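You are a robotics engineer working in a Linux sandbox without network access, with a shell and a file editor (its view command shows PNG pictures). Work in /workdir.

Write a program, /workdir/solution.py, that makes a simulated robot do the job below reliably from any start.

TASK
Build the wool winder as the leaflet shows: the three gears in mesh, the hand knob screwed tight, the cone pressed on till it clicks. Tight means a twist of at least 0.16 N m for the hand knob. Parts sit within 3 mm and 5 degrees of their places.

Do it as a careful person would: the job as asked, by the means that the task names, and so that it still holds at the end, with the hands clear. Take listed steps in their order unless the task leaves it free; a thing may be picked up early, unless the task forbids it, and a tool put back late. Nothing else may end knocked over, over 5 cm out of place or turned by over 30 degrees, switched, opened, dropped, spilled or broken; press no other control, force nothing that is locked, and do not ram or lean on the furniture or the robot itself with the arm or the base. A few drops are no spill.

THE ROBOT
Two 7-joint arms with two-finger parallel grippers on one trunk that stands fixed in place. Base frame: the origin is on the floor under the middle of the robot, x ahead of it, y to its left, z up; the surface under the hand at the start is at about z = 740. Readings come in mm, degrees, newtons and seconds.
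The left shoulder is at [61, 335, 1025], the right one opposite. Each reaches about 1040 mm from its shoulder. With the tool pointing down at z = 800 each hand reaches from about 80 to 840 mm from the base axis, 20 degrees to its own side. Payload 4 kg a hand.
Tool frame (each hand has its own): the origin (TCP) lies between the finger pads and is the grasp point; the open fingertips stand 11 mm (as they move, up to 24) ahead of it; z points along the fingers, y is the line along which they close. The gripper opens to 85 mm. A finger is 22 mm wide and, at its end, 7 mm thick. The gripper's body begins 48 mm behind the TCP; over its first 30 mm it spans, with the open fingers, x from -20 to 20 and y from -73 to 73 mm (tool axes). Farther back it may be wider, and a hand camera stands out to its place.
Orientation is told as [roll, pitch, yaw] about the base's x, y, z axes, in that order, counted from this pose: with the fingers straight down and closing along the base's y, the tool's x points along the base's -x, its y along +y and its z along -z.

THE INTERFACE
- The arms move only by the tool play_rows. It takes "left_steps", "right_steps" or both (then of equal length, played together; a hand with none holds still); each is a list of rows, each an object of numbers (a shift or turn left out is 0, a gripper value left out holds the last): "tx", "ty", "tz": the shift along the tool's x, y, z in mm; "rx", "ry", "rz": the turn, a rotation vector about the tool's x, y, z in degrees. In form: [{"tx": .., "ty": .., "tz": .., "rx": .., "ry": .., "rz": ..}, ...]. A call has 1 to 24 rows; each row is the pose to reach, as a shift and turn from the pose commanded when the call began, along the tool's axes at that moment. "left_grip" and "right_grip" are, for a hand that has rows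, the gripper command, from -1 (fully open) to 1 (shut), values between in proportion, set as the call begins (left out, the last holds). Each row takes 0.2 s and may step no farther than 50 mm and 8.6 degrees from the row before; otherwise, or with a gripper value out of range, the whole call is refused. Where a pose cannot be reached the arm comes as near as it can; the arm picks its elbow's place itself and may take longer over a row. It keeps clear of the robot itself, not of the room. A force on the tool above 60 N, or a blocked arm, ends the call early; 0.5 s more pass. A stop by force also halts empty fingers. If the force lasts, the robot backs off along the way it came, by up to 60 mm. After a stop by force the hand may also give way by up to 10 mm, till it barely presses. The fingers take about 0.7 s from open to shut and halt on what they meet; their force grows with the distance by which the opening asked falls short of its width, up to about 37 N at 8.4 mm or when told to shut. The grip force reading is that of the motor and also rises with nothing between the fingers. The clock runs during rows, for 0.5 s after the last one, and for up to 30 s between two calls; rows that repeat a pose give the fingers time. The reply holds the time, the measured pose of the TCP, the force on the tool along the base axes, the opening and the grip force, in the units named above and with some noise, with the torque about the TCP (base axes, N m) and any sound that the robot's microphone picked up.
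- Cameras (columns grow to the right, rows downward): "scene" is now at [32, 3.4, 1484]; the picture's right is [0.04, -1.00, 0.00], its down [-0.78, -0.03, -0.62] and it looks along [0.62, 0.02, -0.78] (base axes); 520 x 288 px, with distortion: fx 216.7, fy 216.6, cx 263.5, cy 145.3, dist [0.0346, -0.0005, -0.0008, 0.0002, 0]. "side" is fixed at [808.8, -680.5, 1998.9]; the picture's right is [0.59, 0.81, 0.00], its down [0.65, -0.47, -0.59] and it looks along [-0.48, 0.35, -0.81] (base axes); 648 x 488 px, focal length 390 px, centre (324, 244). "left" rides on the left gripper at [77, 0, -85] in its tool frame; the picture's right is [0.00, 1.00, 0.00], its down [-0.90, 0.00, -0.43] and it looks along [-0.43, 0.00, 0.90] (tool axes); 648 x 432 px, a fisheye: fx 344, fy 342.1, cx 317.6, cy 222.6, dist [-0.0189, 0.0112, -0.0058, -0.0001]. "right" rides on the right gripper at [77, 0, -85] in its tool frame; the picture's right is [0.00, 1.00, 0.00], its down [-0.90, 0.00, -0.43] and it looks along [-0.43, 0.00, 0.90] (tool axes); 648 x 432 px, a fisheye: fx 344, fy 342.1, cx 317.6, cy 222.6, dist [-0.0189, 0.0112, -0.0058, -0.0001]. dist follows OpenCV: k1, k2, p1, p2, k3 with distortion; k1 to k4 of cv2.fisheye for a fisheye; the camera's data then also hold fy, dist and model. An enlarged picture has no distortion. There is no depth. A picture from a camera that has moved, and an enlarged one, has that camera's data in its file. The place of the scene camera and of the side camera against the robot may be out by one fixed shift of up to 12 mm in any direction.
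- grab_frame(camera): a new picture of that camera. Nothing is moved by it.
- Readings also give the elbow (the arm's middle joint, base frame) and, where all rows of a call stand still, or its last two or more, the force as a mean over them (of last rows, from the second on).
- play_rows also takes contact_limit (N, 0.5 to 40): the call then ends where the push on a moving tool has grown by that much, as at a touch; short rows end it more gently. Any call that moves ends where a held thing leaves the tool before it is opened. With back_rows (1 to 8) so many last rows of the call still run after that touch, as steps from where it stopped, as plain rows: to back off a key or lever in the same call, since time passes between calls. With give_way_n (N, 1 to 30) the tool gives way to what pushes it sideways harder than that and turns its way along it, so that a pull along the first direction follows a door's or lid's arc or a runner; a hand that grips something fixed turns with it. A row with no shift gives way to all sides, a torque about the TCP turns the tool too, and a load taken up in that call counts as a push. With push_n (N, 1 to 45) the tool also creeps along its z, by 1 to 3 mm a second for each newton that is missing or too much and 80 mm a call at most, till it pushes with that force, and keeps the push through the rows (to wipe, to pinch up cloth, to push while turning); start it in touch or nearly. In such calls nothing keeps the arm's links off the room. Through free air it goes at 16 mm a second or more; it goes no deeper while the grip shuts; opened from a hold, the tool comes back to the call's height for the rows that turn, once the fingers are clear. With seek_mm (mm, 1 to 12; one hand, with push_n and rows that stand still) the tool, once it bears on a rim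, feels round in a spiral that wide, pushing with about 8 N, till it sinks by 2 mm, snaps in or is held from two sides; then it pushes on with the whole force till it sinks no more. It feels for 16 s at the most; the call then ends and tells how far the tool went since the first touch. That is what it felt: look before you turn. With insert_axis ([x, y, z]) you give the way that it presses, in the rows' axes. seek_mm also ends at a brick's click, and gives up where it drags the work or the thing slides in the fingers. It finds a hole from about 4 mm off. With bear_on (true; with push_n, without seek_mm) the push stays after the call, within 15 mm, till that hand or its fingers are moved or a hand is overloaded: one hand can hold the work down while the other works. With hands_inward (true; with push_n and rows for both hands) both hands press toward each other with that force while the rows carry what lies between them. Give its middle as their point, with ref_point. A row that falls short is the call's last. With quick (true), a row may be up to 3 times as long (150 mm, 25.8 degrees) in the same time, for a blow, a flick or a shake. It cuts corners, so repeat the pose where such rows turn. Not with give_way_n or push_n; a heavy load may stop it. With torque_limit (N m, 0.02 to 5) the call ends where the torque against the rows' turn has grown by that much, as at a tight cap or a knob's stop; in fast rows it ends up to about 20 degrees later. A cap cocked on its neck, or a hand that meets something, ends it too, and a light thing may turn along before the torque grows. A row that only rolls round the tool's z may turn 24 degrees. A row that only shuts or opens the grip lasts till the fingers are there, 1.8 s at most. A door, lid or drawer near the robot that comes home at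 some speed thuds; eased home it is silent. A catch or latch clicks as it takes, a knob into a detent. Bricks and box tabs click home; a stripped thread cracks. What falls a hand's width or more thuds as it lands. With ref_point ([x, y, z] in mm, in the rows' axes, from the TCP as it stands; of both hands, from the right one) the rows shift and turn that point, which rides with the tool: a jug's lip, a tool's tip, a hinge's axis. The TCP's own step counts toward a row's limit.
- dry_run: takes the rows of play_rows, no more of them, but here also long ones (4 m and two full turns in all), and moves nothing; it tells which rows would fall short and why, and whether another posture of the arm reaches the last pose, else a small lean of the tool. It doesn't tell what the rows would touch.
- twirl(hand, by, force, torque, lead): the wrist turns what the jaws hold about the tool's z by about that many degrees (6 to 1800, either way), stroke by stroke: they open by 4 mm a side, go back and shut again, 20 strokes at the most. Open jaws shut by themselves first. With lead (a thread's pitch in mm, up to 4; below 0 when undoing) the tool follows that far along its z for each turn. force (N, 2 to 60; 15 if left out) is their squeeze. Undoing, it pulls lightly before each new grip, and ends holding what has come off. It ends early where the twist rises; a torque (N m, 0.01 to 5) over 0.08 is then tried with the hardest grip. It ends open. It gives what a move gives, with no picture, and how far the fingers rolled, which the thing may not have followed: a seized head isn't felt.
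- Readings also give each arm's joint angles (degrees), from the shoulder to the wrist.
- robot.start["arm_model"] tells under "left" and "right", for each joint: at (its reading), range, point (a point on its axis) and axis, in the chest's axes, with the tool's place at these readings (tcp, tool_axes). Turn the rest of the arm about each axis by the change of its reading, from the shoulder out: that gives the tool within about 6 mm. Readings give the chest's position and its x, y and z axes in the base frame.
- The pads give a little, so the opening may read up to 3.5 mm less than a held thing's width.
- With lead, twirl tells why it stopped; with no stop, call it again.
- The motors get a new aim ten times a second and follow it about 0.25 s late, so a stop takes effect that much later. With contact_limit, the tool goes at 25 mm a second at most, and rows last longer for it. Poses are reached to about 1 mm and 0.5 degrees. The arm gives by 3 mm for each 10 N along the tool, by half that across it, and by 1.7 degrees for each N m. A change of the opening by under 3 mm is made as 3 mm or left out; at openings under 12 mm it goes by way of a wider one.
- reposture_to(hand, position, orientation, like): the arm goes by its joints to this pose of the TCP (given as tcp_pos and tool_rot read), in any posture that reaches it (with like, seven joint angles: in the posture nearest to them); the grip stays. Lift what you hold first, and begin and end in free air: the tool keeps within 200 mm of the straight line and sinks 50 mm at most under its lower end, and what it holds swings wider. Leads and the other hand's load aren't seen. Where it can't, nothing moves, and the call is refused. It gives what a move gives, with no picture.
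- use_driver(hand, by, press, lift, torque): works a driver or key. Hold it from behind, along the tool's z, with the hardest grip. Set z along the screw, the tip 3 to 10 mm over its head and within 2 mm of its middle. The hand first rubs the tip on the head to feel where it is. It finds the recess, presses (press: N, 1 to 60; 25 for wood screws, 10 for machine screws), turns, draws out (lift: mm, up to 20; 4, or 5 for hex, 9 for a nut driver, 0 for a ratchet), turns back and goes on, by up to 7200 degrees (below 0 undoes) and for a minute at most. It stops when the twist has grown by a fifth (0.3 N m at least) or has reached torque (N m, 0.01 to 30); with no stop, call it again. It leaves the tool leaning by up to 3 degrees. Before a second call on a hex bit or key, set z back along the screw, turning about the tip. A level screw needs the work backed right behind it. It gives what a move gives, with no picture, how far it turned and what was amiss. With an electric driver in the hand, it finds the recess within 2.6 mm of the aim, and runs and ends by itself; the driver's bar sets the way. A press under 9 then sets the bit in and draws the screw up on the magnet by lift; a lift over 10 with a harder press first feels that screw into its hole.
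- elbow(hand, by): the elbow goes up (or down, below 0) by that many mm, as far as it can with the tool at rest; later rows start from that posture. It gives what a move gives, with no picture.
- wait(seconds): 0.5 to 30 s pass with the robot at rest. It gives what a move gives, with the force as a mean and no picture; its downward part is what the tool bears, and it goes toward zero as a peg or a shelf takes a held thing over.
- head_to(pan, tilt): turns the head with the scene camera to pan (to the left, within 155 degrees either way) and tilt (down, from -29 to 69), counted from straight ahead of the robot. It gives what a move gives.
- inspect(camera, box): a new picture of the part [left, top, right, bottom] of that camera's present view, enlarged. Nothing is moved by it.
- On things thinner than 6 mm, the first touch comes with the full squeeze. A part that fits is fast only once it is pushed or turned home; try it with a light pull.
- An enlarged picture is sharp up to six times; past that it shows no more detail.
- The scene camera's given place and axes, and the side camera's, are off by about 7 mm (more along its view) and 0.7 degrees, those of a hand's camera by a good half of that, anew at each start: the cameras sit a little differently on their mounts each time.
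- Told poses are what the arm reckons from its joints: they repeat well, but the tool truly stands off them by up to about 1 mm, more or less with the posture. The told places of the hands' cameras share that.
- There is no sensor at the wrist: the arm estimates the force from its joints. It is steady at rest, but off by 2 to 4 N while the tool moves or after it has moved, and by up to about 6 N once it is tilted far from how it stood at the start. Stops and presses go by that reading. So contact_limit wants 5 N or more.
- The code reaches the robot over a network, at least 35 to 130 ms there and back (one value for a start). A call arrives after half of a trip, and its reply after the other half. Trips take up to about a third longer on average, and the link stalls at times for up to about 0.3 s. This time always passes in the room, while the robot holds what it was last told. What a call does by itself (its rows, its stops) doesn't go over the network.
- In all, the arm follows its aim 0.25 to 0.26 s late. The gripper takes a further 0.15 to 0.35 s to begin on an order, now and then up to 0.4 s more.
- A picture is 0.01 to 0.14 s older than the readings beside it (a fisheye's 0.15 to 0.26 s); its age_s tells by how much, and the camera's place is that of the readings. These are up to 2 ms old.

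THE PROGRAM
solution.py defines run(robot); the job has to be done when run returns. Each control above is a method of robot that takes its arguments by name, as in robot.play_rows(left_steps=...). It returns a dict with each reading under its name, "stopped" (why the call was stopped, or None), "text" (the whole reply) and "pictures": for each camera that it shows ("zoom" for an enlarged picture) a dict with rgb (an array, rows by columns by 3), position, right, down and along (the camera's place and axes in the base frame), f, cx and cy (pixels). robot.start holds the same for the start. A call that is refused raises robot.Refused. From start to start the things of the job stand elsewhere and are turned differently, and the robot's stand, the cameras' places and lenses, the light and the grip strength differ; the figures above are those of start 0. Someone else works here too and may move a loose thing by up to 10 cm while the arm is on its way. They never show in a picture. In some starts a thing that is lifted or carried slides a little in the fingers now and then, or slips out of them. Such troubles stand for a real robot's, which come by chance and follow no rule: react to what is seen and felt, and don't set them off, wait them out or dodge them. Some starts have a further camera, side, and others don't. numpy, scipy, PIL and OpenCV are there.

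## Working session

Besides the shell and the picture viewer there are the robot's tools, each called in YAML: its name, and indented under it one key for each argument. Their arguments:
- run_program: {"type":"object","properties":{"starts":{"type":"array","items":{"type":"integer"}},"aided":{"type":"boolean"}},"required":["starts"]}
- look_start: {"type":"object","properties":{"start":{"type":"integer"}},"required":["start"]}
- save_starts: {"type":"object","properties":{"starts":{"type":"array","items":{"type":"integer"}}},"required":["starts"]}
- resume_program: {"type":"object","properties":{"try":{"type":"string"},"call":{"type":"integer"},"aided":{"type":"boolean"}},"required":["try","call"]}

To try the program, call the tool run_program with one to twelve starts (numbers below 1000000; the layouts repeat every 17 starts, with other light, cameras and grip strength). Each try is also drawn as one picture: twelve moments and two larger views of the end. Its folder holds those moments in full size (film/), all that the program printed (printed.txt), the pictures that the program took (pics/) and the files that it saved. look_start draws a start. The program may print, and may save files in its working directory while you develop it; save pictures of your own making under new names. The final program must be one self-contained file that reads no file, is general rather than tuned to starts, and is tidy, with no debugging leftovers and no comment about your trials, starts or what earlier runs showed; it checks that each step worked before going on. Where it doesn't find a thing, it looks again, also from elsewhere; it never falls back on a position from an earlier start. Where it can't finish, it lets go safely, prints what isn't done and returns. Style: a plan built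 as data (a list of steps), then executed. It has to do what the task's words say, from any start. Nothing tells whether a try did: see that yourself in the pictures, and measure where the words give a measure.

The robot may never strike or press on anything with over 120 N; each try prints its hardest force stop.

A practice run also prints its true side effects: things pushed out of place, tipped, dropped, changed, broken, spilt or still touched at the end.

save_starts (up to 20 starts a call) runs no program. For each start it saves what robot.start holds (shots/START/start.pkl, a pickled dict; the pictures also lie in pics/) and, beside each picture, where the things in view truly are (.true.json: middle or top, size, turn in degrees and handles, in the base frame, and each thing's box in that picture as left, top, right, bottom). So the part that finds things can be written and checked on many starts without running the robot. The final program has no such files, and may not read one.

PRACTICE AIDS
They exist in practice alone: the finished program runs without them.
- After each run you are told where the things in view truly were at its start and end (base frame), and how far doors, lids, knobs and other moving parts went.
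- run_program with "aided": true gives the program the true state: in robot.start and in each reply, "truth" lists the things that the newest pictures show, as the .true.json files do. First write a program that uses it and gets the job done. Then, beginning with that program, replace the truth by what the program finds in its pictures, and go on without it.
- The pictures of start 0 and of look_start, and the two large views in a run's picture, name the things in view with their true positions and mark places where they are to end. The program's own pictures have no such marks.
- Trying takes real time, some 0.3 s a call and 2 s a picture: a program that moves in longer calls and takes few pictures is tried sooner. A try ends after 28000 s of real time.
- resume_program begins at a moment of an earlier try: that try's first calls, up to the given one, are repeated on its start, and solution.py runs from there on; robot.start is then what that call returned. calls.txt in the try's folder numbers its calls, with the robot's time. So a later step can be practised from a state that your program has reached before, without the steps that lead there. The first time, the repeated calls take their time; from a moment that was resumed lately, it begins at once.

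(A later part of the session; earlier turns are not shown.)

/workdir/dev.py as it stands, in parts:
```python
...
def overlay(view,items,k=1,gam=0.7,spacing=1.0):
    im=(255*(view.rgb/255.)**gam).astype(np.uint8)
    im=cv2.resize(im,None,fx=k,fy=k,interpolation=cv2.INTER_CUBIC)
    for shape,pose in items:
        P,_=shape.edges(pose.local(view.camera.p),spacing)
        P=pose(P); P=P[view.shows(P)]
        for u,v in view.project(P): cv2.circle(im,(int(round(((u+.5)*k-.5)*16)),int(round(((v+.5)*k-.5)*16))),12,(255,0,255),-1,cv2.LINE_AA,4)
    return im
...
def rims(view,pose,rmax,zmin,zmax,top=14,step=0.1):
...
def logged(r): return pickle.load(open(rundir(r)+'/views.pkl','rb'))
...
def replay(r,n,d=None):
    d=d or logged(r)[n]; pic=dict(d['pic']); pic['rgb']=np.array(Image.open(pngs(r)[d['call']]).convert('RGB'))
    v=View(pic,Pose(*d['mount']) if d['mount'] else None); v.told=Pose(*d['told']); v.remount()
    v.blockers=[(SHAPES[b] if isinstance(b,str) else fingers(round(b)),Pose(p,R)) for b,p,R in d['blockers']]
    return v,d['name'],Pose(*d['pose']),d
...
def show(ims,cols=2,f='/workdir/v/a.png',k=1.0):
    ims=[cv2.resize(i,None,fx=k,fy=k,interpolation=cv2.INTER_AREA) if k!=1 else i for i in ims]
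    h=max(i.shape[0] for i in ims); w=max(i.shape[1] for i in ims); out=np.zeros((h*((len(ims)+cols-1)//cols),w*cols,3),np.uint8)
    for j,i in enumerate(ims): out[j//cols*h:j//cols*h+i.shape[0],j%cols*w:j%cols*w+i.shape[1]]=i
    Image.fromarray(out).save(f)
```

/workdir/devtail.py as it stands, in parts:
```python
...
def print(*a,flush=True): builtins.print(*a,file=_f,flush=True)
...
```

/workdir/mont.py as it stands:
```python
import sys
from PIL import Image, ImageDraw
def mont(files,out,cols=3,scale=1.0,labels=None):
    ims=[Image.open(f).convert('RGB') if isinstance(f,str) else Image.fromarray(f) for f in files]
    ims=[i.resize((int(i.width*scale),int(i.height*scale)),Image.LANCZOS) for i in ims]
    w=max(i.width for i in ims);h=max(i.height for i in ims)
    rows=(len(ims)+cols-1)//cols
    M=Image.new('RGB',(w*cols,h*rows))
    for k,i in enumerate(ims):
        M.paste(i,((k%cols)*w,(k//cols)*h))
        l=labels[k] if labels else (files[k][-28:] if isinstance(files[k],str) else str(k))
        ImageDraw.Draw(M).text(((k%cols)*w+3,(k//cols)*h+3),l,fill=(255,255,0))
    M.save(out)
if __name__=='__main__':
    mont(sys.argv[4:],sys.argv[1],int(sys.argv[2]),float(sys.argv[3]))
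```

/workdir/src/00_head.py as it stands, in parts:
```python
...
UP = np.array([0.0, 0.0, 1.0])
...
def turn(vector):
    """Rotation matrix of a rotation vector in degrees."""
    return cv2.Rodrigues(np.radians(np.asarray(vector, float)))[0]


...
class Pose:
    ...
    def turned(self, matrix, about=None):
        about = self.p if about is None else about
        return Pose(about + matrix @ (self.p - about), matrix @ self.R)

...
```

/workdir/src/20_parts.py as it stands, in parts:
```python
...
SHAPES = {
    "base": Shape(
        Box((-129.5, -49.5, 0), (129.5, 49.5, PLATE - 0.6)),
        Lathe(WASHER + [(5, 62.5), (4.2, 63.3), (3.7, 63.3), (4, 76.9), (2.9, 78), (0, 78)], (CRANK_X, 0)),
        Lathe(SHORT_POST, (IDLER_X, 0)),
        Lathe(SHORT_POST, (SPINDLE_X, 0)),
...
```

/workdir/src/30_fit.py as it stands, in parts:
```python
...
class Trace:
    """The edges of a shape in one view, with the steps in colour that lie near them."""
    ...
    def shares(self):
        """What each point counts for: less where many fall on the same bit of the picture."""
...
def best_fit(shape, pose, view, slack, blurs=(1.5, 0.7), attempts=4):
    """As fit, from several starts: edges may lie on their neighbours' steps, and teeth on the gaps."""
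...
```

```bash
cd /workdir; cat src/85_build.py
```

```text
# ---------------------------------------------------------------- building

@dataclass(frozen=True)
class Step:
    """One picture of the leaflet: a part, how it is made fast, and the gear that it meshes with."""
    part: str
    fixing: str
    meshes: str = ""


PLAN = [
    Step("crank gear", "slide"),
    Step("idler gear", "slide", meshes="crank gear"),
    Step("spindle gear", "slide", meshes="idler gear"),
    Step("thrust ring", "slide"),
    Step("hand knob", "screw"),
    Step("platter", "slide"),
    Step("winding cone", "click"),
    Step("yarn guide", "slide"),
]
THREAD, TIGHT = 1.25, 0.32


class Planner:
    """Chooses how to take a part, and where to bring it."""

    def __init__(self, bench, finder):
        self.bench, self.finder = bench, finder

    def seatings(self, step):
        """The poses in which a part may go on, each with a cost; gears' teeth fall between their mates'."""
        bench, count = self.bench, SHAPES[step.part].teeth
        if step.meshes:
            mate = (bench.places["base"].inverse() * bench.places[step.meshes]).yaw * SHAPES[step.meshes].teeth / 360
            yaws = 180 + (np.arange(count) - mate + 0.5) * 360 / count
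        else:
            yaws = np.arange(0, 360, 15.0)
        if step.part == "crank gear":
            return [(1.5 * (yaw != 0) + abs(yaw) / 40, bench.seat_of(step.part, yaw)) for yaw in wrap(yaws) if abs(yaw) <= 105]
        return [(0.0, bench.seat_of(step.part, yaw)) for yaw in yaws]

    def ways_on(self, step, hand, held, width):
        """The ways in which a part that is held so goes to its place."""
        if step.fixing == "screw" and (lean_of(held) > 5 or np.hypot(*held(UP * 8)[:2]) > 2.5):
            return []
        part = PARTS[step.part]
        return releases(self.bench, hand, step.part, held, width, self.seatings(step), part.entry - part.seat + 35)

    def rests(self, name, origin, axes, shared):
        """Poses on free, level places near a point, each with a cost; shared places are in reach of both hands."""
        bench, shape = self.bench, SHAPES[name]
        relief, seat = bench.relief(name), bench.seat_of(name).p
        reach = np.hypot(*((shape.cloud - shape.middle) @ axes.T)[:, :2].T).max()
        places = grid(220, 420, TABLE, 20) + (560, 0, 0)
        places = places[self.finder.survey.on_table(places, reach + 45)]
        floors = relief.under(places, reach + 24)
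        level = np.all([relief.under(places + (reach + 6) * heading(a), 2) > floors - 1 for a in range(0, 360, 45)], 0)
        found = []
        for place, floor in zip(places[level & (floors < TABLE + BOARD + 1)], floors[level & (floors < TABLE + BOARD + 1)]):
            strains = [min(other.strain(Pose(place + UP * 40, attitude(yaw))) for yaw in (0, 90, 180, 270)) for other in bench.hands]
            crowded = relief.under(place, reach + 60) > floor + 12
            detour = np.linalg.norm((place - origin)[:2]) / 200 + np.linalg.norm(place - seat) / 600
            found.append((detour + min(strains) + 0.5 * crowded + 2 * (shared and max(strains) > 0.8), place, floor))
        kept = []
        for cost, place, floor in sorted(found, key=lambda f: f[0]):
            if len(kept) < 8 and all(np.linalg.norm(place - other) > 55 for _, other, _ in kept):
                kept.append((cost, place, floor))
        drops = (0, 3, 7) if shape.height < 26 else (0,)
        return [(cost + drop / 2, resting(shape, turn(UP * yaw) @ axes, place, floor + drop))
                for cost, place, floor in kept for yaw in range(0, 360, 30) for drop in drops]

    def ways_down(self, name, hand, held, width, rests):
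        return releases(self.bench, hand, name, held, width + 12, rests, 60)

    def resting_axes(self, name):
        """A part is set down upright unless it would hardly stand."""
        return turn((0, PARTS[name].leans[0][0], 0)) if name == "yarn guide" else np.eye(3)

    def best_grasp(self, name, pose, ways):
        best, known = (math.inf, None), {}
        for grasp in grasps(self.bench, name, pose):
            if grasp.cost > best[0]:
                break
            key = (grasp.hand.side, grasp.kind, round(grasp.part.yaw) if name == "crank gear" else 0)
            if key not in known:
                known[key] = ways(grasp)
            if known[key] and grasp.cost + known[key][0][0] < best[0]:
                best = (grasp.cost + known[key][0][0], grasp)
        return best[1]

    def direct_grasp(self, step, pose):
        """The best grasp with which a part goes from a pose straight to its place, or None."""
        return self.best_grasp(step.part, pose, lambda g: self.ways_on(step, g.hand, g.part, g.width))

    def moving_grasp(self, name, axes):
        """The best grasp with which a part can be set down elsewhere with these axes, or None."""
        pose = self.bench.places[name]
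        rests = self.rests(name, pose.p, axes, shared=True)
        return self.best_grasp(name, pose, lambda g: self.ways_down(name, g.hand, g.part, g.width, rests))

    def any_grasp(self, step):
        """A direct grasp, or else one with which the part can be brought to a better place or hand; or None."""
        name, pose = step.part, self.bench.places[step.part]
        return (self.direct_grasp(step, pose) or self.moving_grasp(name, self.resting_axes(name))
                or self.best_grasp(name, pose, lambda g: meetings(self.bench, g.hand, name, g.part, g.width))
                or self.moving_grasp(name, pose.R))

    def obstacle(self, name):
        """The nearest loose part that may be in the way of taking another, and a grasp to clear it away."""
        places = self.bench.places
        outline = cKDTree(places[name](SHAPES[name].cloud)[:, :2])
        gaps = {other: outline.query(pose(SHAPES[other].cloud)[:, :2])[0].min() for other, pose in places.items()
                if other in PARTS and other != name and other not in self.bench.built}
        for other in sorted(gaps, key=gaps.get):
            if grasp := gaps[other] < 60 and self.moving_grasp(other, places[other].R):
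                return other, grasp
        self.bench.lose(name)
        raise Trouble("no way to take it was found")

    def places_down(self, hand, axes, shared):
        """Poses in which the held part can be set down, the handiest first."""
        rests = self.rests(hand.holds, hand.carried.p, axes, shared)
        ways = self.ways_down(hand.holds, hand, hand.grasp, hand.width, rests)
        return [pose for _, pose, _ in sorted(ways, key=lambda way: way[0] + 2 * effort(hand, way[2]))]

    def better_place(self, step, hand):
        """A pose in which to set the held part down, from which it goes straight to its place; or None."""
        for shared in (False, True):
            tried = []
            for pose in self.places_down(hand, self.resting_axes(step.part), shared):
                if len(tried) < 10 and all(np.linalg.norm(pose(UP * 30) - other) > 14 for other in tried):
                    tried.append(pose(UP * 30))
                    if self.direct_grasp(step, pose):
                        return pose
        return None

    def any_place(self, hand):
        """A pose in which to set the held part down, upright if that can be done."""
        for axes in (self.resting_axes(hand.holds), hand.carried.R, DOWNWARD @ hand.grasp.R):
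            for pose in self.places_down(hand, axes, shared=False):
                return pose
        raise Trouble("no free place for it was found")

    def beside(self, hand, tool, mouth):
        """A pose near the tool's from which the camera sees past the held part to where it goes on."""
        relief, found = self.bench.relief(), []
        ring = mouth + np.array([16 * heading(a) - UP * z for a in range(0, 360, 30) for z in (0, 15)])
        for direction in range(0, 360, 45):
            for distance in (SHAPES[hand.holds].radius + 14, SHAPES[hand.holds].radius + 36):
                pose = tool.shifted(heading(direction) * distance + UP * 22)
                pose = pose.shifted(UP * max(0, -relief.room_on_the_way(hand, pose)))
                view = hand.camera_at(pose)
                view.blockers = hand.blockers(pose)
                slant = angle_between(view.camera.p - mouth, UP)
                cost = 4 * (1 - view.shows(ring, 50).mean()) + abs(slant - 15) / 40 + np.linalg.norm(pose.p - tool.p) / 100
                found.append((cost + 10 * (hand.strain(pose, 0.4) >= 1), pose))
        return min(found, key=lambda f: f[0])[1]


class Builder:
    """Carries out the steps."""

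    ROUNDS = 18

    def __init__(self, robot):
        self.bench = Bench(robot)
        self.finder = Finder(self.bench)
        self.handler = Handler(self.bench, self.finder)
        self.planner = Planner(self.bench, self.finder)
        self.fast = set()
        self.pushes = 0

    def persist(self, what, move):
        """Repeats a move, putting things right after any trouble, till it reports that all is done."""
        for _ in range(self.ROUNDS):
            try:
                if move():
                    return
            except Trouble as trouble:
                print(f"{what}: {trouble}")
                self.recover()
        raise Trouble(f"gave up on the {what}")

    def recover(self):
        """Notes what has left the fingers, and draws the hands up out of the way."""
        for hand in self.bench.hands:
            hand.troubles += 1
            if hand.holds and hand.empty:
                self.bench.last_seen[hand.holds] = hand.carried.p
                hand.holds = None
            if hand.pose.p[2] < ABOVE_PARTS + 30:
                hand.aim = hand.pose
                hand.rise(45)

    def advance(self, step):
        """Does the next thing that a step needs; tells whether it is complete."""
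        bench, name = self.bench, step.part
        for hand in bench.hands:
            if hand.holds == name:
                self.bring_on(step, hand)
                return False
        self.empty_hands()
        if name not in bench.places:
            self.finder.find(name)
        height = bench.height_on_post(name)
        if height is not None and height < 3.2 and (step.fixing == "slide" or name in self.fast):
            bench.accept(name)
            return True
        grasp = self.planner.any_grasp(step)
        if grasp is None:
            height, (name, grasp) = None, self.planner.obstacle(name)
        log("grasp", name, grasp.hand.side, grasp.kind, angles_of(grasp.tool.R), grasp.opening, grasp.cost, height)
        self.handler.grip(name, grasp)
        if height is None:
            grasp.hand.rise(32, pace=8)
            self.handler.check_hold(grasp.hand)
        else:
            self.make_fast(step, grasp.hand)
        return False

    def bring_on(self, step, hand):
        """Takes the held part to its post, or else to where it can be taken in a better way."""
        planner, firm = self.planner, hand.sure and not hand.loose and hand.troubles < 3
        if ways := firm and planner.ways_on(step, hand, hand.grasp, hand.width):
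            self.bring_over(step, hand, min(ways, key=lambda way: way[0] + effort(hand, way[2]))[1])
            self.make_fast(step, hand)
        elif place := hand.sure and planner.better_place(step, hand):
            self.handler.put_down(hand, place)
        elif ways := firm and meetings(self.bench, hand, step.part, hand.grasp, hand.width):
            self.handler.pass_over(hand, *ways[0][1:])
        else:
            self.handler.put_down(hand, planner.any_place(hand))

    def bring_over(self, step, hand, seating):
        """Brings the held part to just over its post, after a fresh look at both."""
        bench, part = self.bench, PARTS[step.part]
        rise = UP * (part.entry - part.seat)
        bench.travel(hand, self.planner.beside(hand, seating.shifted(rise) * hand.grasp.inverse(), seating.p + rise))
        if not self.finder.confirm_base(hand, seating.p + rise, step.meshes):
            self.finder.find_base(hand)
            raise Trouble("the base was not where it had been")
        self.handler.check_hold(hand)
        for attempt in range(3):
            seating = min((pose for _, pose in self.planner.seatings(step)),
                          key=lambda pose: np.linalg.norm(turn_of(pose.R @ hand.carried.R.T)))
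            if not SHAPES[step.part].teeth:
                seating = Pose(seating.p, swing(hand.carried.axis, UP) @ hand.carried.R)
            if not hand.sure or hand.carried.tilt > 6:
                raise Trouble("it has shifted in the fingers")
            over = seating.shifted(rise + UP * 8) * hand.grasp.inverse()
            if attempt == 0:
                hand.glide(over.shifted(UP * (hand.aim.p[2] - over.p[2])), pace=20, rest=0)
            hand.glide(over, pace=10)
            if self.handler.check_hold(hand) < 0.9:
                break

    def make_fast(self, step, hand):
        """Seats the part that is over or on its post, lets go, and looks at how it sits."""
        getattr(self, step.fixing)(step, hand)
        yaw = hand.carried.yaw - self.bench.places["base"].yaw
        self.handler.let_go(hand)
        self.bench.lose(step.part)
        self.finder.check_post(step.part, hand, yaw)

    def height(self, hand):
        """How far the held part's foot is above its seat."""
        return hand.carried.p[2] - self.bench.seat_of(hand.holds).p[2]

    def lower(self, hand, height, pace=2.5):
        """Lowers the held part till it bears on something, or to a little under a height."""
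        stopped = hand.rise(height - 3.5 - self.height(hand), pace, contact_limit=7)
        log("lower", self.height(hand), hand.force, hand.gap, stopped and stopped[:60])
        if hand.empty:
            raise Trouble("it has slipped out of the fingers")
        if self.height(hand) < height - 3:
            raise Trouble("it met no seat")

    def feel_in(self, hand):
        """Feels round for the post with the part that has caught on it."""
        hand.play([hand.aim] * 2, push_n=9, seek_mm=4, insert_axis=hand.down)
        log("seek", self.height(hand), hand.force, hand.gap)

    def slide(self, step, hand, near=2.5):
        rest, pitch = PARTS[step.part].rest, 360 / max(SHAPES[step.part].teeth, 1)
        twists, searches = [k * pitch / 6 for k in (1, -2, 3, -4, 5, -3)], 2
        while True:
            self.lower(hand, rest)
            if self.height(hand) < rest + near:
                return
            if step.meshes and self.height(hand) < 14 and twists:
                lifted = hand.aim.shifted(UP * 3.5)
                hand.play([lifted] * 2)
                hand.line(lifted.turned(turn(UP * twists.pop(0)), hand.carried.p))
            elif searches:
                searches -= 1
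                self.feel_in(hand)
            else:
                raise Trouble("it does not go on")

    def screw(self, step, hand):
        name = step.part
        if name in self.fast:
            self.fast.remove(name)
            hand.twirl(by=-500, force=30, lead=-THREAD)
            hand.set_gap(0)
        if self.height(hand) > PARTS[name].rest + 1.8:
            self.slide(step, hand)
        height = self.height(hand)
        for _ in range(6):
            told = hand.twirl(by=600, force=22, torque=TIGHT, lead=THREAD)
            log("twirl", told, self.height(hand), hand.carried.p - self.bench.seat_of(name).p, hand.carried.tilt, hand.gap, self.bench.link.reading.get("fingers rolled"))
            if "twist" in told:
                self.fast.add(name)
            if told:
                return
            height = max(height - THREAD * 600 / 360, 0)
            centred = self.bench.seat_of(name).p + UP * (height + PARTS[name].tips[0] + fingertip(hand.width))
            hand.line(Pose(centred, swing(hand.aim.axis, -UP) @ hand.aim.R), pace=3, contact_limit=8)

    def click(self, step, hand):
        sounds = self.bench.link.sounds
        sounds.clear()

        def clicked():
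            return any("snap" in sound or "click" in sound for sound in sounds)

        self.slide(step, hand, near=4.0)
        for force in (12, 18, 24, 30, 35, 40, 45, 50, 54, 58):
            if clicked() or hand.force[2] > 54:
                break
            if force <= 45:
                hand.play([hand.aim] * 8, push_n=force, insert_axis=hand.down)
            else:
                hand.rise(-2.0, rest=5)
            log("push", force, self.height(hand), hand.carried.p, hand.force, hand.gap)
        self.pushes += 1
        if clicked() or self.pushes > 2:
            self.fast.add(step.part)
        for _ in range(8):
            if hand.force[2] > 8:
                hand.rise(0.15 * hand.force[2] + 0.5, pace=3)
                log("eased", self.height(hand), hand.force)

    def empty_hands(self):
        for hand in self.bench.hands:
            if hand.holds:
                self.handler.put_down(hand, self.planner.any_place(hand))

    def clear(self):
        """Sets down whatever is still held, and takes both hands away from the work."""
        self.empty_hands()
        for hand in self.bench.hands:
            self.bench.stand_aside(hand)
        return True


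def run(robot):
    builder = Builder(robot)
    try:
        builder.persist("survey", builder.finder.find_everything)
        for step in PLAN:
            builder.persist(step.part, lambda: builder.advance(step))
            print(f"{step.part}: in place")
    except Trouble as trouble:
        print(f"Stopped, {trouble}. Not done:", ", ".join(step.part for step in PLAN if step.part not in builder.bench.built))
    try:
        builder.persist("way out", builder.clear)
    except Trouble as trouble:
        print(f"The hands are not clear, {trouble}.")
```

```bash
cd /workdir; sed -i 's/^DROP=.*/DROP=0.0/' devtail.py; cat lg.sh; cat ov.py; cat dev.py; cat ev2.py; cat mock2.py; grep -l "find base" runs/*/log.txt; for d in runs/020_*; do echo $d; grep -v '^[# ]' $d/log.txt | grep -v 'in place' | cut -c1-140; done
```

```text
#!/bin/sh
# lg.sh RUN FROMPATTERN N [width]
awk "/$2/{f=1} f" runs/$1/log.txt | grep -vE " cand |  level|slid\?|eased" | sed 's/stopped in row/stop/;s/the force on the tool.*//;s/  */ /g' | cut -c1-${4:-150} | head -$3
from dev import *
import sys
fs=[glob.glob('runs/%s/o%03d_*'%(a.split(':')[0],int(n)))[0] for a in sys.argv[3:] for n in a.split(':')[1].split(',')]
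mont(fs,'v/a.png',int(sys.argv[1]),float(sys.argv[2]),labels=[f[5:] for f in fs])
import glob, pickle, json, time
exec(''.join(open(f).read() for f in sorted(glob.glob('/workdir/src/*.py'))))
VERB=[True]
def log(*a,view=None):
    if VERB[0]: print(*[round(float(x),2) if isinstance(x,(float,np.floating)) else x for x in a])
from PIL import Image
from mont import mont
np.set_printoptions(precision=2,suppress=True,linewidth=150)
NAME={'winder base':'base','large crank gear':'crank gear'}
def overlay(view,items,k=1,gam=0.7,spacing=1.0):
    im=(255*(view.rgb/255.)**gam).astype(np.uint8)
    im=cv2.resize(im,None,fx=k,fy=k,interpolation=cv2.INTER_CUBIC)
    for shape,pose in items:
        P,_=shape.edges(pose.local(view.camera.p),spacing)
        P=pose(P); P=P[view.shows(P)]
        for u,v in view.project(P): cv2.circle(im,(int(round(((u+.5)*k-.5)*16)),int(round(((v+.5)*k-.5)*16))),12,(255,0,255),-1,cv2.LINE_AA,4)
    return im
def fit_profile(shape,pose,views,blurs=(1.0,0.7,0.5,0.3,0.3,0.2,0.15,0.15),sig=1.0,fix_pose=(3,3,.01,.001,.001,1),free_at=False):
    """dev only: frees the lathe profiles and tooth sizes"""
    for blur in blurs:
        sol=shape.solids; idx=[];n=6+3*len(views)
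        for s in sol:
            idx.append(n); n+= (2*len(s.profile)+2) if isinstance(s,Lathe) else (2*len(s.flank)+2 if isinstance(s,Teeth) else 3)
        spread=np.full(n,sig*.5); spread[:6]=fix_pose; spread[6:6+3*len(views)]=0.25
        H=np.diag(spread**-2.);g=np.zeros(n)
        drift=getattr(fit_profile,'drift',None)
        if drift is None or len(drift)!=len(views) or blur==blurs[0]: drift=np.zeros((len(views),3))
        g[6:6+3*len(views)]=-drift.ravel()/.25**2
        for k,v in enumerate(views):
            ps=pose.shifted(drift[k]); t=Trace(v,shape,ps,max(3*blur,1))
            if not t.usable: continue
            W,G,gap,w=t.pull(ps,blur); Gl=G@pose.R
            J=np.zeros((len(gap),n)); J[:,:3]=G; J[:,6+3*k:9+3*k]=G; J[:,3:6]=np.cross(W-pose.p,G)*math.radians(1)
            for i,p in enumerate(t.points):
                for s,o in zip(sol,idx):
                    if isinstance(s,Lathe):
                        q=p-s.at; r=math.hypot(*q[:2]); u=np.r_[q[:2]/r,0]; x=np.array([r,q[2]])
                        A,B=s.profile[:-1],s.profile[1:]; d=B-A; f=np.clip(((x-A)*d).sum(1)/(d*d).sum(1),0,1); e=np.linalg.norm(A+f[:,None]*d-x,axis=1); j=e.argmin()
                        if e[j]<1e-4:
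                            for jj,ww in ((j,1-f[j]),(j+1,f[j])):
                                J[i,o+2*jj]+=ww*Gl[i]@u; J[i,o+2*jj+1]+=ww*Gl[i,2]
                            if free_at or s.at.any(): J[i,o+2*len(s.profile)]=Gl[i,0]
                            break
                    elif isinstance(s,Teeth):
                        r=math.hypot(*p[:2])
                        if r>s.root-.3 and s.low-1e-6<=p[2]<=s.high+1e-6:
                            u=np.r_[p[:2]/r,0]; a=wrap(math.atan2(p[1],p[0]),2*np.pi/s.count); tt=np.cross(UP,u)*np.sign(a)
                            for jj in range(len(s.flank)):
                                ww=np.interp(r,s.flank[:,0],np.eye(len(s.flank))[jj])
                                J[i,o+2*jj]=ww*Gl[i]@u; J[i,o+2*jj+1]=ww*Gl[i]@tt
                            if p[2]>s.high-1e-6: J[i,o+2*len(s.flank)]=Gl[i,2]
                            break
                    else:
                        ex=abs(abs(p[0])-s.half[0])<1e-6; ey=abs(abs(p[1])-s.half[1])<1e-6
                        if ex or ey:
                            J[i,o+(0 if ex else 1)]=Gl[i,0 if ex else 1]*np.sign(p[0 if ex else 1]); J[i,o+2]=Gl[i,2]*(p[2]>1); break
            H+=J.T@(J*w[:,None])*4; g+=J.T@(gap*w)*4
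        d=np.linalg.solve(H,g); pose=pose.turned(turn(d[3:6])).shifted(d[:3]); fit_profile.drift=drift+d[6:6+3*len(views)].reshape(-1,3)
        new=[]
        for s,o in zip(sol,idx):
            if isinstance(s,Lathe):
                m=len(s.profile); pr=s.profile+d[o:o+2*m].reshape(-1,2); pr[s.profile[:,0]==0,0]=0
                new.append(Lathe(pr,(s.at[0]+d[o+2*m],0)))
            elif isinstance(s,Teeth):
                m=len(s.flank); new.append(Teeth(s.count,s.flank+d[o:o+2*m].reshape(-1,2),s.low,s.high+d[o+2*m]))
            else: new.append(Slab(*(2*(s.half+d[o:o+2])),s.high+d[o+2]))
        shape=Shape(*new)
    for s in shape.solids:
        if isinstance(s,Lathe): print('  L',round(s.at[0],2),[tuple(np.round(x,1).tolist()) for x in s.profile])
        elif isinstance(s,Teeth): print('  T',s.flank.round(2).tolist(),round(s.high,2))
        else: print('  S',s.half*2,s.high)
    return shape,pose
def rims(view,pose,rmax,zmin,zmax,top=14,step=0.1):
    gx=cv2.Sobel(view.tone,cv2.CV_32F,1,0)/4; gy=cv2.Sobel(view.tone,cv2.CV_32F,0,1)/4
    rs=np.arange(2,rmax,step); zs=np.arange(zmin,zmax,step); a=np.linspace(0,2*np.pi,90,endpoint=False)
    A=np.zeros((len(zs),len(rs)))
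    u=np.c_[np.cos(a),np.sin(a),0*a]; t=np.c_[-np.sin(a),np.cos(a),0*a]
    for i,z in enumerate(zs):
        P=rs[:,None,None]*u+UP*z
        px=view.project(pose(P)); tg=unit(view.project(pose(P+.05*t))-px); px=px.astype(np.float32)
        X=cv2.remap(gx,px,None,cv2.INTER_LINEAR);Y=cv2.remap(gy,px,None,cv2.INTER_LINEAR)
        n=np.linalg.norm(X*tg[...,1:2]-Y*tg[...,0:1],axis=2); l=np.linalg.norm(X*tg[...,0:1]+Y*tg[...,1:2],axis=2)
        e=np.maximum(n-2*l,0); A[i]=(e/(e+.12)).mean(1)
    M=cv2.dilate(A,np.ones((7,7))); pk=np.argwhere((A==M)); pk=sorted(pk,key=lambda p:-A[tuple(p)])[:top]
    print('   ',' '.join('(%.1f,%.1f):%.2f'%(rs[j],zs[i],A[i,j]) for i,j in sorted(pk,key=lambda p:p[0])))
NAME['winder parts board']='parts board'; NAME['wool winder leaflet']='leaflet'
def truth(s):
    T={}
    for f in glob.glob(f'/workdir/shots/{s}/pics/*.true.json'):
        for t in json.load(open(f))['things']: T[NAME.get(t['name'],t['name'])]=t
    return T
def survey(L):
    d=pickle.load(open(glob.glob(f'/workdir/runs/01[23]_start{L+17}/survey.pkl')[0],'rb'))
    st=pickle.load(open(f'/workdir/shots/{L}/start.pkl','rb'))
    T=truth(L)
    for t in d['truth'] or []: T.setdefault(NAME.get(t['name'],t['name']),t)
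    views={k:View(d[k]) for k in ('scene','zoom0','zoom1','left','right')}
    for h in HANDS:
        views[h].blockers=[(fingers(85),Pose(*d[h+'_pose']))]
        v=View(st['pictures'][h]); R=Rotation.from_euler('xyz',st[h+'_tool_rot'],degrees=True).as_matrix()@DOWNWARD
        v.blockers=[(fingers(85),Pose(st[h+'_tcp_pos'],R))]; views['s'+h]=v
    return views,T

def rundir(r): return (glob.glob('/workdir/runs/%s'%r.rstrip('/')) or glob.glob('/workdir/runs/%s*'%r))[0]
def logged(r): return pickle.load(open(rundir(r)+'/views.pkl','rb'))
def pngs(r): return sorted((f for f in glob.glob(rundir(r)+'/pics/*.png') if '/000_' not in f),key=lambda f:int(f.split('/')[-1].split('_')[0]))
def replay(r,n,d=None):
    d=d or logged(r)[n]; pic=dict(d['pic']); pic['rgb']=np.array(Image.open(pngs(r)[d['call']]).convert('RGB'))
    v=View(pic,Pose(*d['mount']) if d['mount'] else None); v.told=Pose(*d['told']); v.remount()
    v.blockers=[(SHAPES[b] if isinstance(b,str) else fingers(round(b)),Pose(p,R)) for b,p,R in d['blockers']]
    return v,d['name'],Pose(*d['pose']),d
def picview(r,n,mount=None,cam='zoom'):
    pic=json.load(open('%s/pics/%03d_%s.json'%(rundir(r),n,cam))); pic['rgb']=np.array(Image.open('%s/pics/%03d_%s.png'%(rundir(r),n,cam)).convert('RGB'))
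    return View(pic,mount)
def show(ims,cols=2,f='/workdir/v/a.png',k=1.0):
    ims=[cv2.resize(i,None,fx=k,fy=k,interpolation=cv2.INTER_AREA) if k!=1 else i for i in ims]
    h=max(i.shape[0] for i in ims); w=max(i.shape[1] for i in ims); out=np.zeros((h*((len(ims)+cols-1)//cols),w*cols,3),np.uint8)
    for j,i in enumerate(ims): out[j//cols*h:j//cols*h+i.shape[0],j%cols*w:j%cols*w+i.shape[1]]=i
    Image.fromarray(out).save(f)
from dev import *
import sys
VERB[0]=False
def job(a):
    r,n,d=a; v,name,p,d=replay(r,n,d); sh=SHAPES[name]; point=[x for x in d['args'] if isinstance(x,np.ndarray)][0]; t0=time.time()
    c=np.array(d['truth']['centre']); reach=0.7*sh.size+10
    pose,m=identify(name,v,point,reach,TABLE+6)
    inview=np.linalg.norm(v.project(c)-v.project(point))/v.scale(point)<reach*1.2
    return r,n,name,bool(inview),float(np.linalg.norm(pose(sh.middle)-c)),abs(pose.tilt-d['truth']['tilt']),m,pose.tilt,pose(sh.cloud)[:,2].min()-TABLE,time.time()-t0
if __name__=='__main__':
    from multiprocessing import Pool
    J=[]
    for r in sorted(glob.glob(sys.argv[1]+'/views.pkl')):
        r=r.split('/')[1]; seen=set()
        for n,d in logged(r).items():
            if d['what']=='spot' and d['truth']:
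                k=(d['name'],*np.round([x for x in d['args'] if isinstance(x,np.ndarray)][0][:2]/20),*np.round(d['told'][0]/60))
                if k not in seen: seen.add(k); J.append((r,n,d))
    print(len(J)); R=Pool(2).map(job,J,4); pickle.dump(R,open('ev2.pkl','wb'))
    for name in PARTS:
        T=[x for x in R if x[2]==name and x[4]<7 and x[5]<8]; F=[x for x in R if x[2]==name and not(x[4]<7 and x[5]<8)]
        print(name,'true',len(T),np.sort([x[6] for x in T])[:5],'false',len(F),[(x[0][9:],x[1],round(x[6],2),round(x[4]),round(x[8])) for x in sorted(F,key=lambda x:-x[6])[:5]],'missed',[(x[0][9:],x[1],round(x[6],2)) for x in F if x[3]])
    print(np.mean([x[-1] for x in R]))
from mock import *
def full(L):
    """bench with parts as the 016 run (or truth) found them"""
    b,T=mock(L)
    r=glob.glob('runs/*_start%d/views.pkl'%L); found={}
    for f in sorted(r)[::-1]:
        for n,d in logged(f.split('/')[1]+'/').items():
            if d['what']=='spot' and d['name'] not in found and np.linalg.norm(Pose(*d['pose'])(SHAPES[d['name']].middle)-T[d['name']]['centre'])<5: found[d['name']]=Pose(*d['pose'])
    for n in PARTS:
        if T[n]['tilt']==0: found[n]=Pose(np.array(T[n]['centre'])-SHAPES[n].middle,found[n].R if n in found and n=='crank gear' else None)
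        if T[n]['tilt']==0: found[n].p[2]=min((740,748,755),key=lambda z:abs(z-found[n].p[2]))
        if n in found: b.bench.places[n]=found[n]
    return b,T
def plan_map(b,f='v/a.png'):
    h=b.bench.relief().heights; im=np.uint8(np.clip((h-TABLE)*2+40*(h>TABLE),0,255))[100:520,100:700][::-1,::-1]
    Image.fromarray(cv2.resize(im,None,fx=2,fy=2,interpolation=0)).save(f)
runs/021_start52/log.txt
runs/020_start35
idler gear: it is no longer where it was
winding cone: reposture_to was refused: it found no way there; nothing moved
winding cone: reposture_to was refused: it found no way there; nothing moved
winding cone: reposture_to was refused: it found no way there; nothing moved
VERDICT {'crank gear': np.float64(0.8), 'idler gear': np.float64(1.3), 'spindle gear': np.float64(1.2), 'thrust ring': np.float64(0.9), 'han
CPU 53 s, calls 288, t 742, rss 382 MB
runs/020_start36
VERDICT {'crank gear': np.float64(1.0), 'idler gear': np.float64(1.0), 'spindle gear': np.float64(1.2), 'thrust ring': np.float64(1.1), 'han
CPU 80 s, calls 300, t 782, rss 347 MB
runs/020_start38
VERDICT {'crank gear': np.float64(0.6), 'idler gear': np.float64(1.0), 'spindle gear': np.float64(0.8), 'thrust ring': np.float64(0.8), 'han
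CPU 45 s, calls 245, t 650, rss 342 MB
runs/020_start39
VERDICT {'crank gear': np.float64(0.7), 'idler gear': np.float64(0.7), 'spindle gear': np.float64(0.9), 'thrust ring': np.float64(0.6), 'han
CPU 47 s, calls 252, t 674, rss 349 MB
runs/020_start40
VERDICT {'crank gear': np.float64(0.8), 'idler gear': np.float64(1.0), 'spindle gear': np.float64(0.8), 'thrust ring': np.float64(1.0), 'han
CPU 49 s, calls 278, t 722, rss 350 MB
runs/020_start42
VERDICT {'crank gear': np.float64(1.6), 'idler gear': np.float64(0.6), 'spindle gear': np.float64(1.4), 'thrust ring': np.float64(1.7), 'han
CPU 42 s, calls 248, t 665, rss 340 MB
runs/020_start43
VERDICT {'crank gear': np.float64(1.5), 'idler gear': np.float64(0.7), 'spindle gear': np.float64(0.7), 'thrust ring': np.float64(0.7), 'han
CPU 41 s, calls 244, t 646, rss 342 MB
runs/020_start44
VERDICT {'crank gear': np.float64(0.5), 'idler gear': np.float64(0.6), 'spindle gear': np.float64(0.8), 'thrust ring': np.float64(0.7), 'han
CPU 62 s, calls 318, t 823, rss 339 MB
runs/020_start45
VERDICT {'crank gear': np.float64(0.6), 'idler gear': np.float64(0.7), 'spindle gear': np.float64(0.9), 'thrust ring': np.float64(1.3), 'han
CPU 43 s, calls 247, t 640, rss 340 MB
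runs/020_start46
hand knob: no way to take it was found
hand knob: no way to take it was found
hand knob: no way to take it was found
hand knob: no way to take it was found
hand knob: no way to take it was found
hand knob: no way to take it was found
hand knob: no way to take it was found
hand knob: no way to take it was found
hand knob: no way to take it was found
hand knob: no way to take it was found
hand knob: no way to take it was found
hand knob: no way to take it was found
hand knob: no way to take it was found
hand knob: no way to take it was found
hand knob: no way to take it was found
hand knob: no way to take it was found
hand knob: no way to take it was found
hand knob: no way to take it was found
Stopped, gave up on the hand knob. Not done: hand knob, platter, winding cone, yarn guide
VERDICT {'crank gear': np.float64(0.9), 'idler gear': np.float64(0.7), 'spindle gear': np.float64(0.7), 'thrust ring': np.float64(0.6), 'han
CPU 59 s, calls 196, t 368, rss 377 MB
runs/020_start47
VERDICT {'crank gear': np.float64(0.2), 'idler gear': np.float64(0.9), 'spindle gear': np.float64(0.8), 'thrust ring': np.float64(0.6), 'han
CPU 40 s, calls 243, t 630, rss 340 MB
runs/020_start49
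VERDICT {'crank gear': np.float64(0.6), 'idler gear': np.float64(0.7), 'spindle gear': np.float64(1.1), 'thrust ring': np.float64(1.5), 'han
CPU 41 s, calls 251, t 646, rss 349 MB
```

```bash
cd /workdir; grep -n "knob" runs/021_start61/log.txt | head -60 | cut -c1-200
```

```text
48:#48 c62 t159   cand hand knob [813.75 270.06 745.96] 0.29 0.64 91.47 15.21 
49:#49 c62 t159   cand hand knob [814.82 268.82 744.02] 10.14 0.52 54.59 13.2 
50:#50 c62 t159   cand hand knob [813.75 270.06 745.93] 0.31 0.64 90.66 15.21 
51:#51 c62 t159   cand hand knob [813.77 270.07 745.91] 0.4 0.63 90.43 15.21 
52:#52 c62 t159 spot hand knob 0.41 [808. 264. 758.] [813.75 270.06 745.96] 0.29 0.64  |err [-0.  0. -2.] tilt 0
215:#204 c271 t582 grasp hand knob left ('end', 4, 12) [165.    11.97  -0.04] 51.8 2.17 None 
218:#207 c276 t599 confirm hand knob [813.74 270.03 739.84] 0.01 [ 0.17 -0.23  0.13] -0.76 0.63  |err [-0.  0. -0.] tilt 0
220:#209 c279 t605 confirm hand knob [813.74 269.65 739.93] 0.02 [ 0.   -0.38  0.09] -0.39 0.7  |err [-0. -0. -0.] tilt 0
223:DROP hand knob [576. -58. 799.]
224:hand knob: the left hand was stopped on its way: dropped
226:#213 c293 t641   cand hand knob [609.06 -99.02 742.11] 0.72 0.47 49.73 14.6 
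227:#214 c293 t641   cand hand knob [609.01 -98.79 742.51] 0.28 0.49 54.5 14.56 
228:#215 c293 t641   cand hand knob [608.96 -98.46 743.81] 5.99 0.32 16.26 15.13 
229:#216 c293 t641   cand hand knob [609.3  -99.4  741.21] 1.82 0.46 46.71 14.7 
230:#217 c293 t641   cand hand knob [609.01 -98.76 742.53] 0.13 0.51 59.03 14.54 
231:#218 c293 t641   cand hand knob [609.26 -99.2  741.72] 1.54 0.46 48.06 14.57 
232:#219 c293 t641   cand hand knob [607.81 -93.71 757.63] 22.31 0.3 10.72 13.38 
233:#220 c293 t641   cand hand knob [ 609.75 -104.41  738.41] 69.04 0.05 -37.67 11.95 
234:#221 c293 t641 spot hand knob 0.48 [604. -88. 758.] [609.01 -98.76 742.53] 0.13 0.51  |err [-205. -369.  -37.] tilt 0
235:#222 c293 t641 grasp hand knob right ('end', 9.5, 0) [-165.     -0.01    0.13] 51.8 1.23 None 
236:#223 c295 t647 confirm hand knob [609.01 -98.35 734.92] 0.13 [0.   0.43 0.4 ] 0.0 0.59  |err [-205. -368.  -37.] tilt 0
237:#224 c298 t652 confirm hand knob [609.   -98.08 734.81] 0.11 [-0.01  0.27 -0.11] 0.0 0.57  |err [-205. -368.  -37.] tilt 0
246:#233 c313 t692 POST hand knob [-0.44 -0.69 -6.8 ] 1.62 -175.03 0.53 5  |err [-0.  0. -6.] tilt 178
247:#234 c313 t692 grasp hand knob right ('end', 9.5, 0) [-165.01    1.49    0.64] 51.8 1.33 None 
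248:#235 c315 t696 confirm hand knob [ 692.   -124.    797.57] 1.66 [ 0.18 -0.02  0.37] 0.0 0.62  |err [-0.  0. -5.] tilt 178
249:#236 c318 t700 confirm hand knob [ 692.38 -124.02  798.34] 1.55 [ 0.37 -0.02  0.77] 0.0 0.61  |err [ 0.  0. -5.] tilt 178
258:#245 c333 t755 POST hand knob [-0.45 -0.68 -6.84] 1.42 -169.87 0.55 1  |err [-1.  0. -6.] tilt 178
259:#246 c333 t755 grasp hand knob right ('end', 9.5, 0) [-165.      1.4     0.27] 51.8 1.78 None 
260:#247 c335 t758 confirm hand knob [ 692.02 -123.99  797.62] 1.69 [ 0.42 -0.04  0.46] 0.0 0.59  |err [-0.  0. -5.] tilt 178
261:#248 c338 t762 confirm hand knob [ 692.64 -124.    798.47] 1.85 [ 0.62 -0.01  0.85] 0.0 0.6  |err [ 0.  0. -5.] tilt 178
268:hand knob: it met no seat
274:hand knob: it met no seat
280:hand knob: it met no seat
282:#266 c369 t806 put down hand knob None [ 640.23 -259.75  744.02] 0.35 [ 0.6  0.2 -0.1] 
284:#268 c374 t813 confirm hand knob [ 638.36 -260.68  740.58] 0.02 [-1.97 -0.83 -4.74] 2.35 0.48  |err [-1. -1. -7.] tilt 180
285:#269 c374 t813 grasp hand knob right ('end', 9.5, 0) [-165.     -0.01    0.01] 51.8 2.3 None 
286:#270 c376 t815 confirm hand knob [ 638.62 -260.15  743.67] 5.85 [0.27 0.53 3.09] 0.0 0.49  |err [ 0. -0. -4.] tilt 180
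288:#272 c379 t821 confirm hand knob [ 639.7  -260.03  743.44] 0.3 [ 1.07  0.12 -0.23] 0.0 0.55  |err [ 1. -0. -5.] tilt 180
289:hand knob: it lies otherwise than was thought
290:#273 c380 t823 grasp hand knob right ('end', 9.5, 0) [-165.      0.13   -0.27] 51.8 2.74 None 
292:#275 c382 t825 confirm hand knob [ 638.3  -260.88  740.55] 0.02 [-1.4  -0.85 -2.9 ] 2.68 0.5  |err [-1. -1. -7.] tilt 180
294:#277 c385 t830 confirm hand knob [ 638.34 -260.7   741.08] 0.04 [0.04 0.18 0.53] 2.39 0.56  |err [-1. -1. -7.] tilt 180
301:hand knob: it met no seat
306:hand knob: it met no seat
311:hand knob: it met no seat
313:#293 c416 t875 put down hand knob None [ 640.   -260.2   744.52] 0.15 [1.5 0.  0.1] 
315:#295 c421 t882 confirm hand knob [ 639.85 -259.27  740.58] 0.03 [-0.21  0.91 -5.24] 2.61 0.46  |err [ -0.   1. -10.] tilt 180
316:#296 c421 t882 grasp hand knob right ('end', 9.5, 0) [-165.     -0.02   -0.01] 51.8 3.19 None 
318:#298 c423 t884 confirm hand knob [ 639.56 -259.49  740.7 ] 0.02 [-0.29 -0.22  0.12] 2.62 0.49  |err [ -0.   1. -10.] tilt 180
320:#300 c426 t890 confirm hand knob [ 639.56 -259.5   741.26] 0.04 [-0.   -0.01  0.56] 2.24 0.57  |err [ -0.   1. -10.] tilt 180
323:Stopped, gave up on the hand knob. Not done: hand knob, platter, winding cone, yarn guide
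325:#304 c433 t903 put down hand knob None [ 640.   -259.59  745.35] 0.26 [0.4 0.1 0.3] 
327:#306 c438 t909 confirm hand knob [ 639.52 -261.86  740.65] 0.02 [-0.78 -2.37 -5.89] 2.37 0.48  |err [-0. -1. -7.] tilt 180
328:VERDICT {'crank gear': np.float64(0.6), 'idler gear': np.float64(0.6), 'spindle gear': np.float64(0.8), 'thrust ring': np.float64(1.5), 'hand knob': np.float64(157.2), 'platter': np.float64(200.0)
```

```bash
cd /workdir; cat > t1.py <<'E'
from dev import *
r='021_start61'; D=logged(r); ims=[]
for n in (221,223,233,235,268):
    v,name,p,d=replay(r,n,D[n]); sh=SHAPES[name]
    q=p.turned(turn(180*p.R[:,0]),p(UP*11))
    a,ma=best_fit(sh,p,v,(4,4,4,6,6,6),attempts=1); b,mb=best_fit(sh,q,v,(4,4,4,6,6,6),attempts=1)
    ta,tb=Trace(v,sh,a,1),Trace(v,sh,b,1)
    print(n,a(sh.middle),a.tilt,ma,ta.shares.sum()*ta.spacing,'|',b(sh.middle),b.tilt,mb,tb.shares.sum()*tb.spacing)
    ims+=[overlay(v,[(sh,a)]),overlay(v,[(sh,b)])]
show(ims[:6],2,k=0.6)
E
python3 t1.py
```

```text
221 [609.   -98.77 742.52] 0.20568754365415534 0.5574220828909591 225.10719963872455 | [609.12 -99.3  745.93] 179.8387540961944 0.5488420915233454 234.06761975973734
223 [608.94 -98.13 742.69] 0.31209571882884396 0.587032514756075 208.0223096746273 | [608.87 -98.2  747.35] 178.76355868296923 0.6052686177556973 225.46411755464766
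233 [ 691.59 -123.96  805.19] 1.6197332121304688 0.5282640576705899 194.62518263724678 | [ 691.13 -124.    809.07] 178.22740312451668 0.6008335012924112 221.43766570099353
235 [ 691.97 -123.95  805.95] 1.781264146027159 0.6202200142980219 190.39799106527045 | [ 691.64 -123.98  810.26] 177.6975454945521 0.6633841021896024 221.30255724368985
268 [ 639.42 -260.29  750.98] 0.9191643925992542 0.48894538234141766 210.78785122152726 | [ 639.16 -260.39  755.25] 178.55377739285493 0.5462226297748913 228.56655710898647
```

View /workdir/v/a.png

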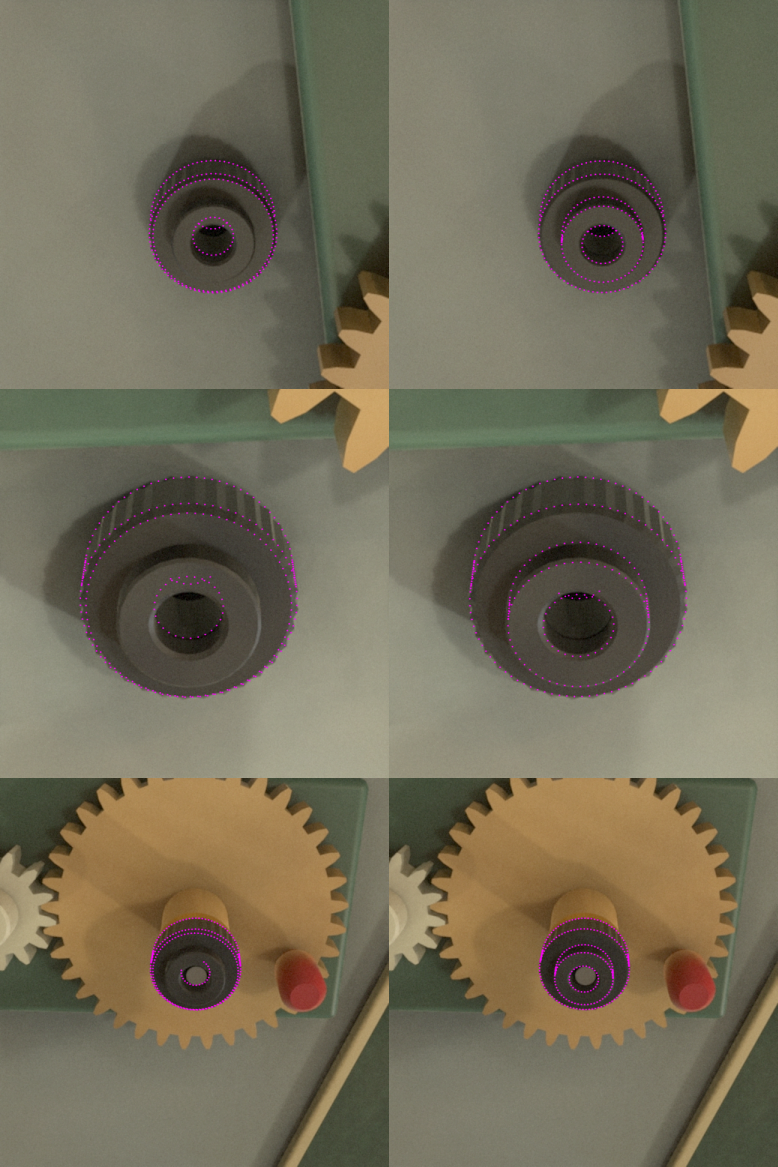

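```bash
cd /workdir; cat > t2.py <<'E'
from dev import *
r='021_start61'; D=logged(r); sh=SHAPES['hand knob']
for n in (221,223,224,235,268,272):
    v,name,p,d=replay(r,n,D[n])
    q=p.turned(turn(180*p.R[:,0]),p(UP*11))
    b,mb=best_fit(sh,q,v,(4,4,4,6,6,6),attempts=1)
    print(n,b.p,mb); rims(v,b,15,-1.5,8,top=10)
r='021_start61'
for n in (207,209):
    v,name,p,d=replay(r,n,D[n]); rims(v,p,15,10,17.5,top=8)
v,name,p,d=replay(r,209,D[209]); v2,name,p2,d=replay(r,224,D[224])
show([overlay(v,[],gam=0.5),overlay(v2,[],gam=.5)],2,k=0.8)
E
python3 t2.py
```

```text
221 [609.14 -99.3  753.93] 0.5488420915233454
    (4.9,-0.4):0.70 (8.7,0.2):0.51 (4.4,0.5):0.59 (4.0,2.1):0.41 (3.8,2.9):0.41 (3.6,3.3):0.40 (13.2,4.9):0.53 (7.0,5.2):0.32 (13.9,5.8):0.41 (14.3,7.3):0.30
223 [608.76 -98.33 755.35] 0.6052686177556973
    (9.8,-1.1):0.30 (4.9,-0.4):0.46 (3.9,-0.4):0.38 (8.9,-0.1):0.41 (9.1,0.3):0.43 (4.4,0.6):0.62 (10.9,0.6):0.27 (3.4,2.9):0.36 (13.2,4.9):0.44 (13.8,5.9):0.36
224 [609.3  -98.06 755.54] 0.6022480080174427
    (3.3,-1.4):0.28 (4.9,-0.9):0.49 (8.6,-0.8):0.48 (9.0,-0.3):0.57 (4.3,0.0):0.67 (2.8,2.4):0.36 (6.7,3.4):0.28 (13.0,4.6):0.44 (13.7,5.7):0.39 (5.2,5.9):0.29
235 [ 691.32 -123.93  818.25] 0.6633841021896024
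    (9.9,-1.3):0.29 (4.9,-0.4):0.42 (8.8,-0.4):0.39 (9.2,0.4):0.47 (4.4,0.6):0.64 (3.4,2.9):0.66 (4.3,4.0):0.36 (13.1,4.6):0.41 (4.5,5.1):0.27 (14.0,6.3):0.41
268 [ 639.21 -260.58  763.25] 0.5462226297748913
    (3.8,-1.1):0.39 (4.8,-0.7):0.52 (8.8,-0.5):0.36 (9.1,0.1):0.35 (4.3,0.3):0.69 (4.0,1.4):0.45 (3.6,2.3):0.36 (2.7,4.0):0.29 (2.6,4.4):0.28 (13.1,4.6):0.28
272 [ 639.56 -260.17  764.27] 0.5018045294903121
    (5.0,-0.1):0.69 (8.7,0.1):0.47 (9.1,0.5):0.48 (4.3,0.6):0.82 (3.0,2.4):0.31 (7.6,2.5):0.30 (2.5,2.9):0.31 (6.9,3.3):0.30 (2.0,3.4):0.27 (13.1,5.1):0.37
    (2.8,10.0):0.29 (14.9,11.0):0.19 (3.4,11.9):0.27 (3.5,12.3):0.28 (13.8,14.7):0.32 (4.4,15.8):0.82 (13.1,15.8):0.39 (13.3,16.8):0.30
    (2.0,10.3):0.32 (2.3,11.0):0.25 (2.8,12.0):0.25 (14.8,12.9):0.18 (3.6,13.9):0.30 (13.9,14.5):0.34 (4.4,15.9):0.87 (13.1,15.9):0.54
```

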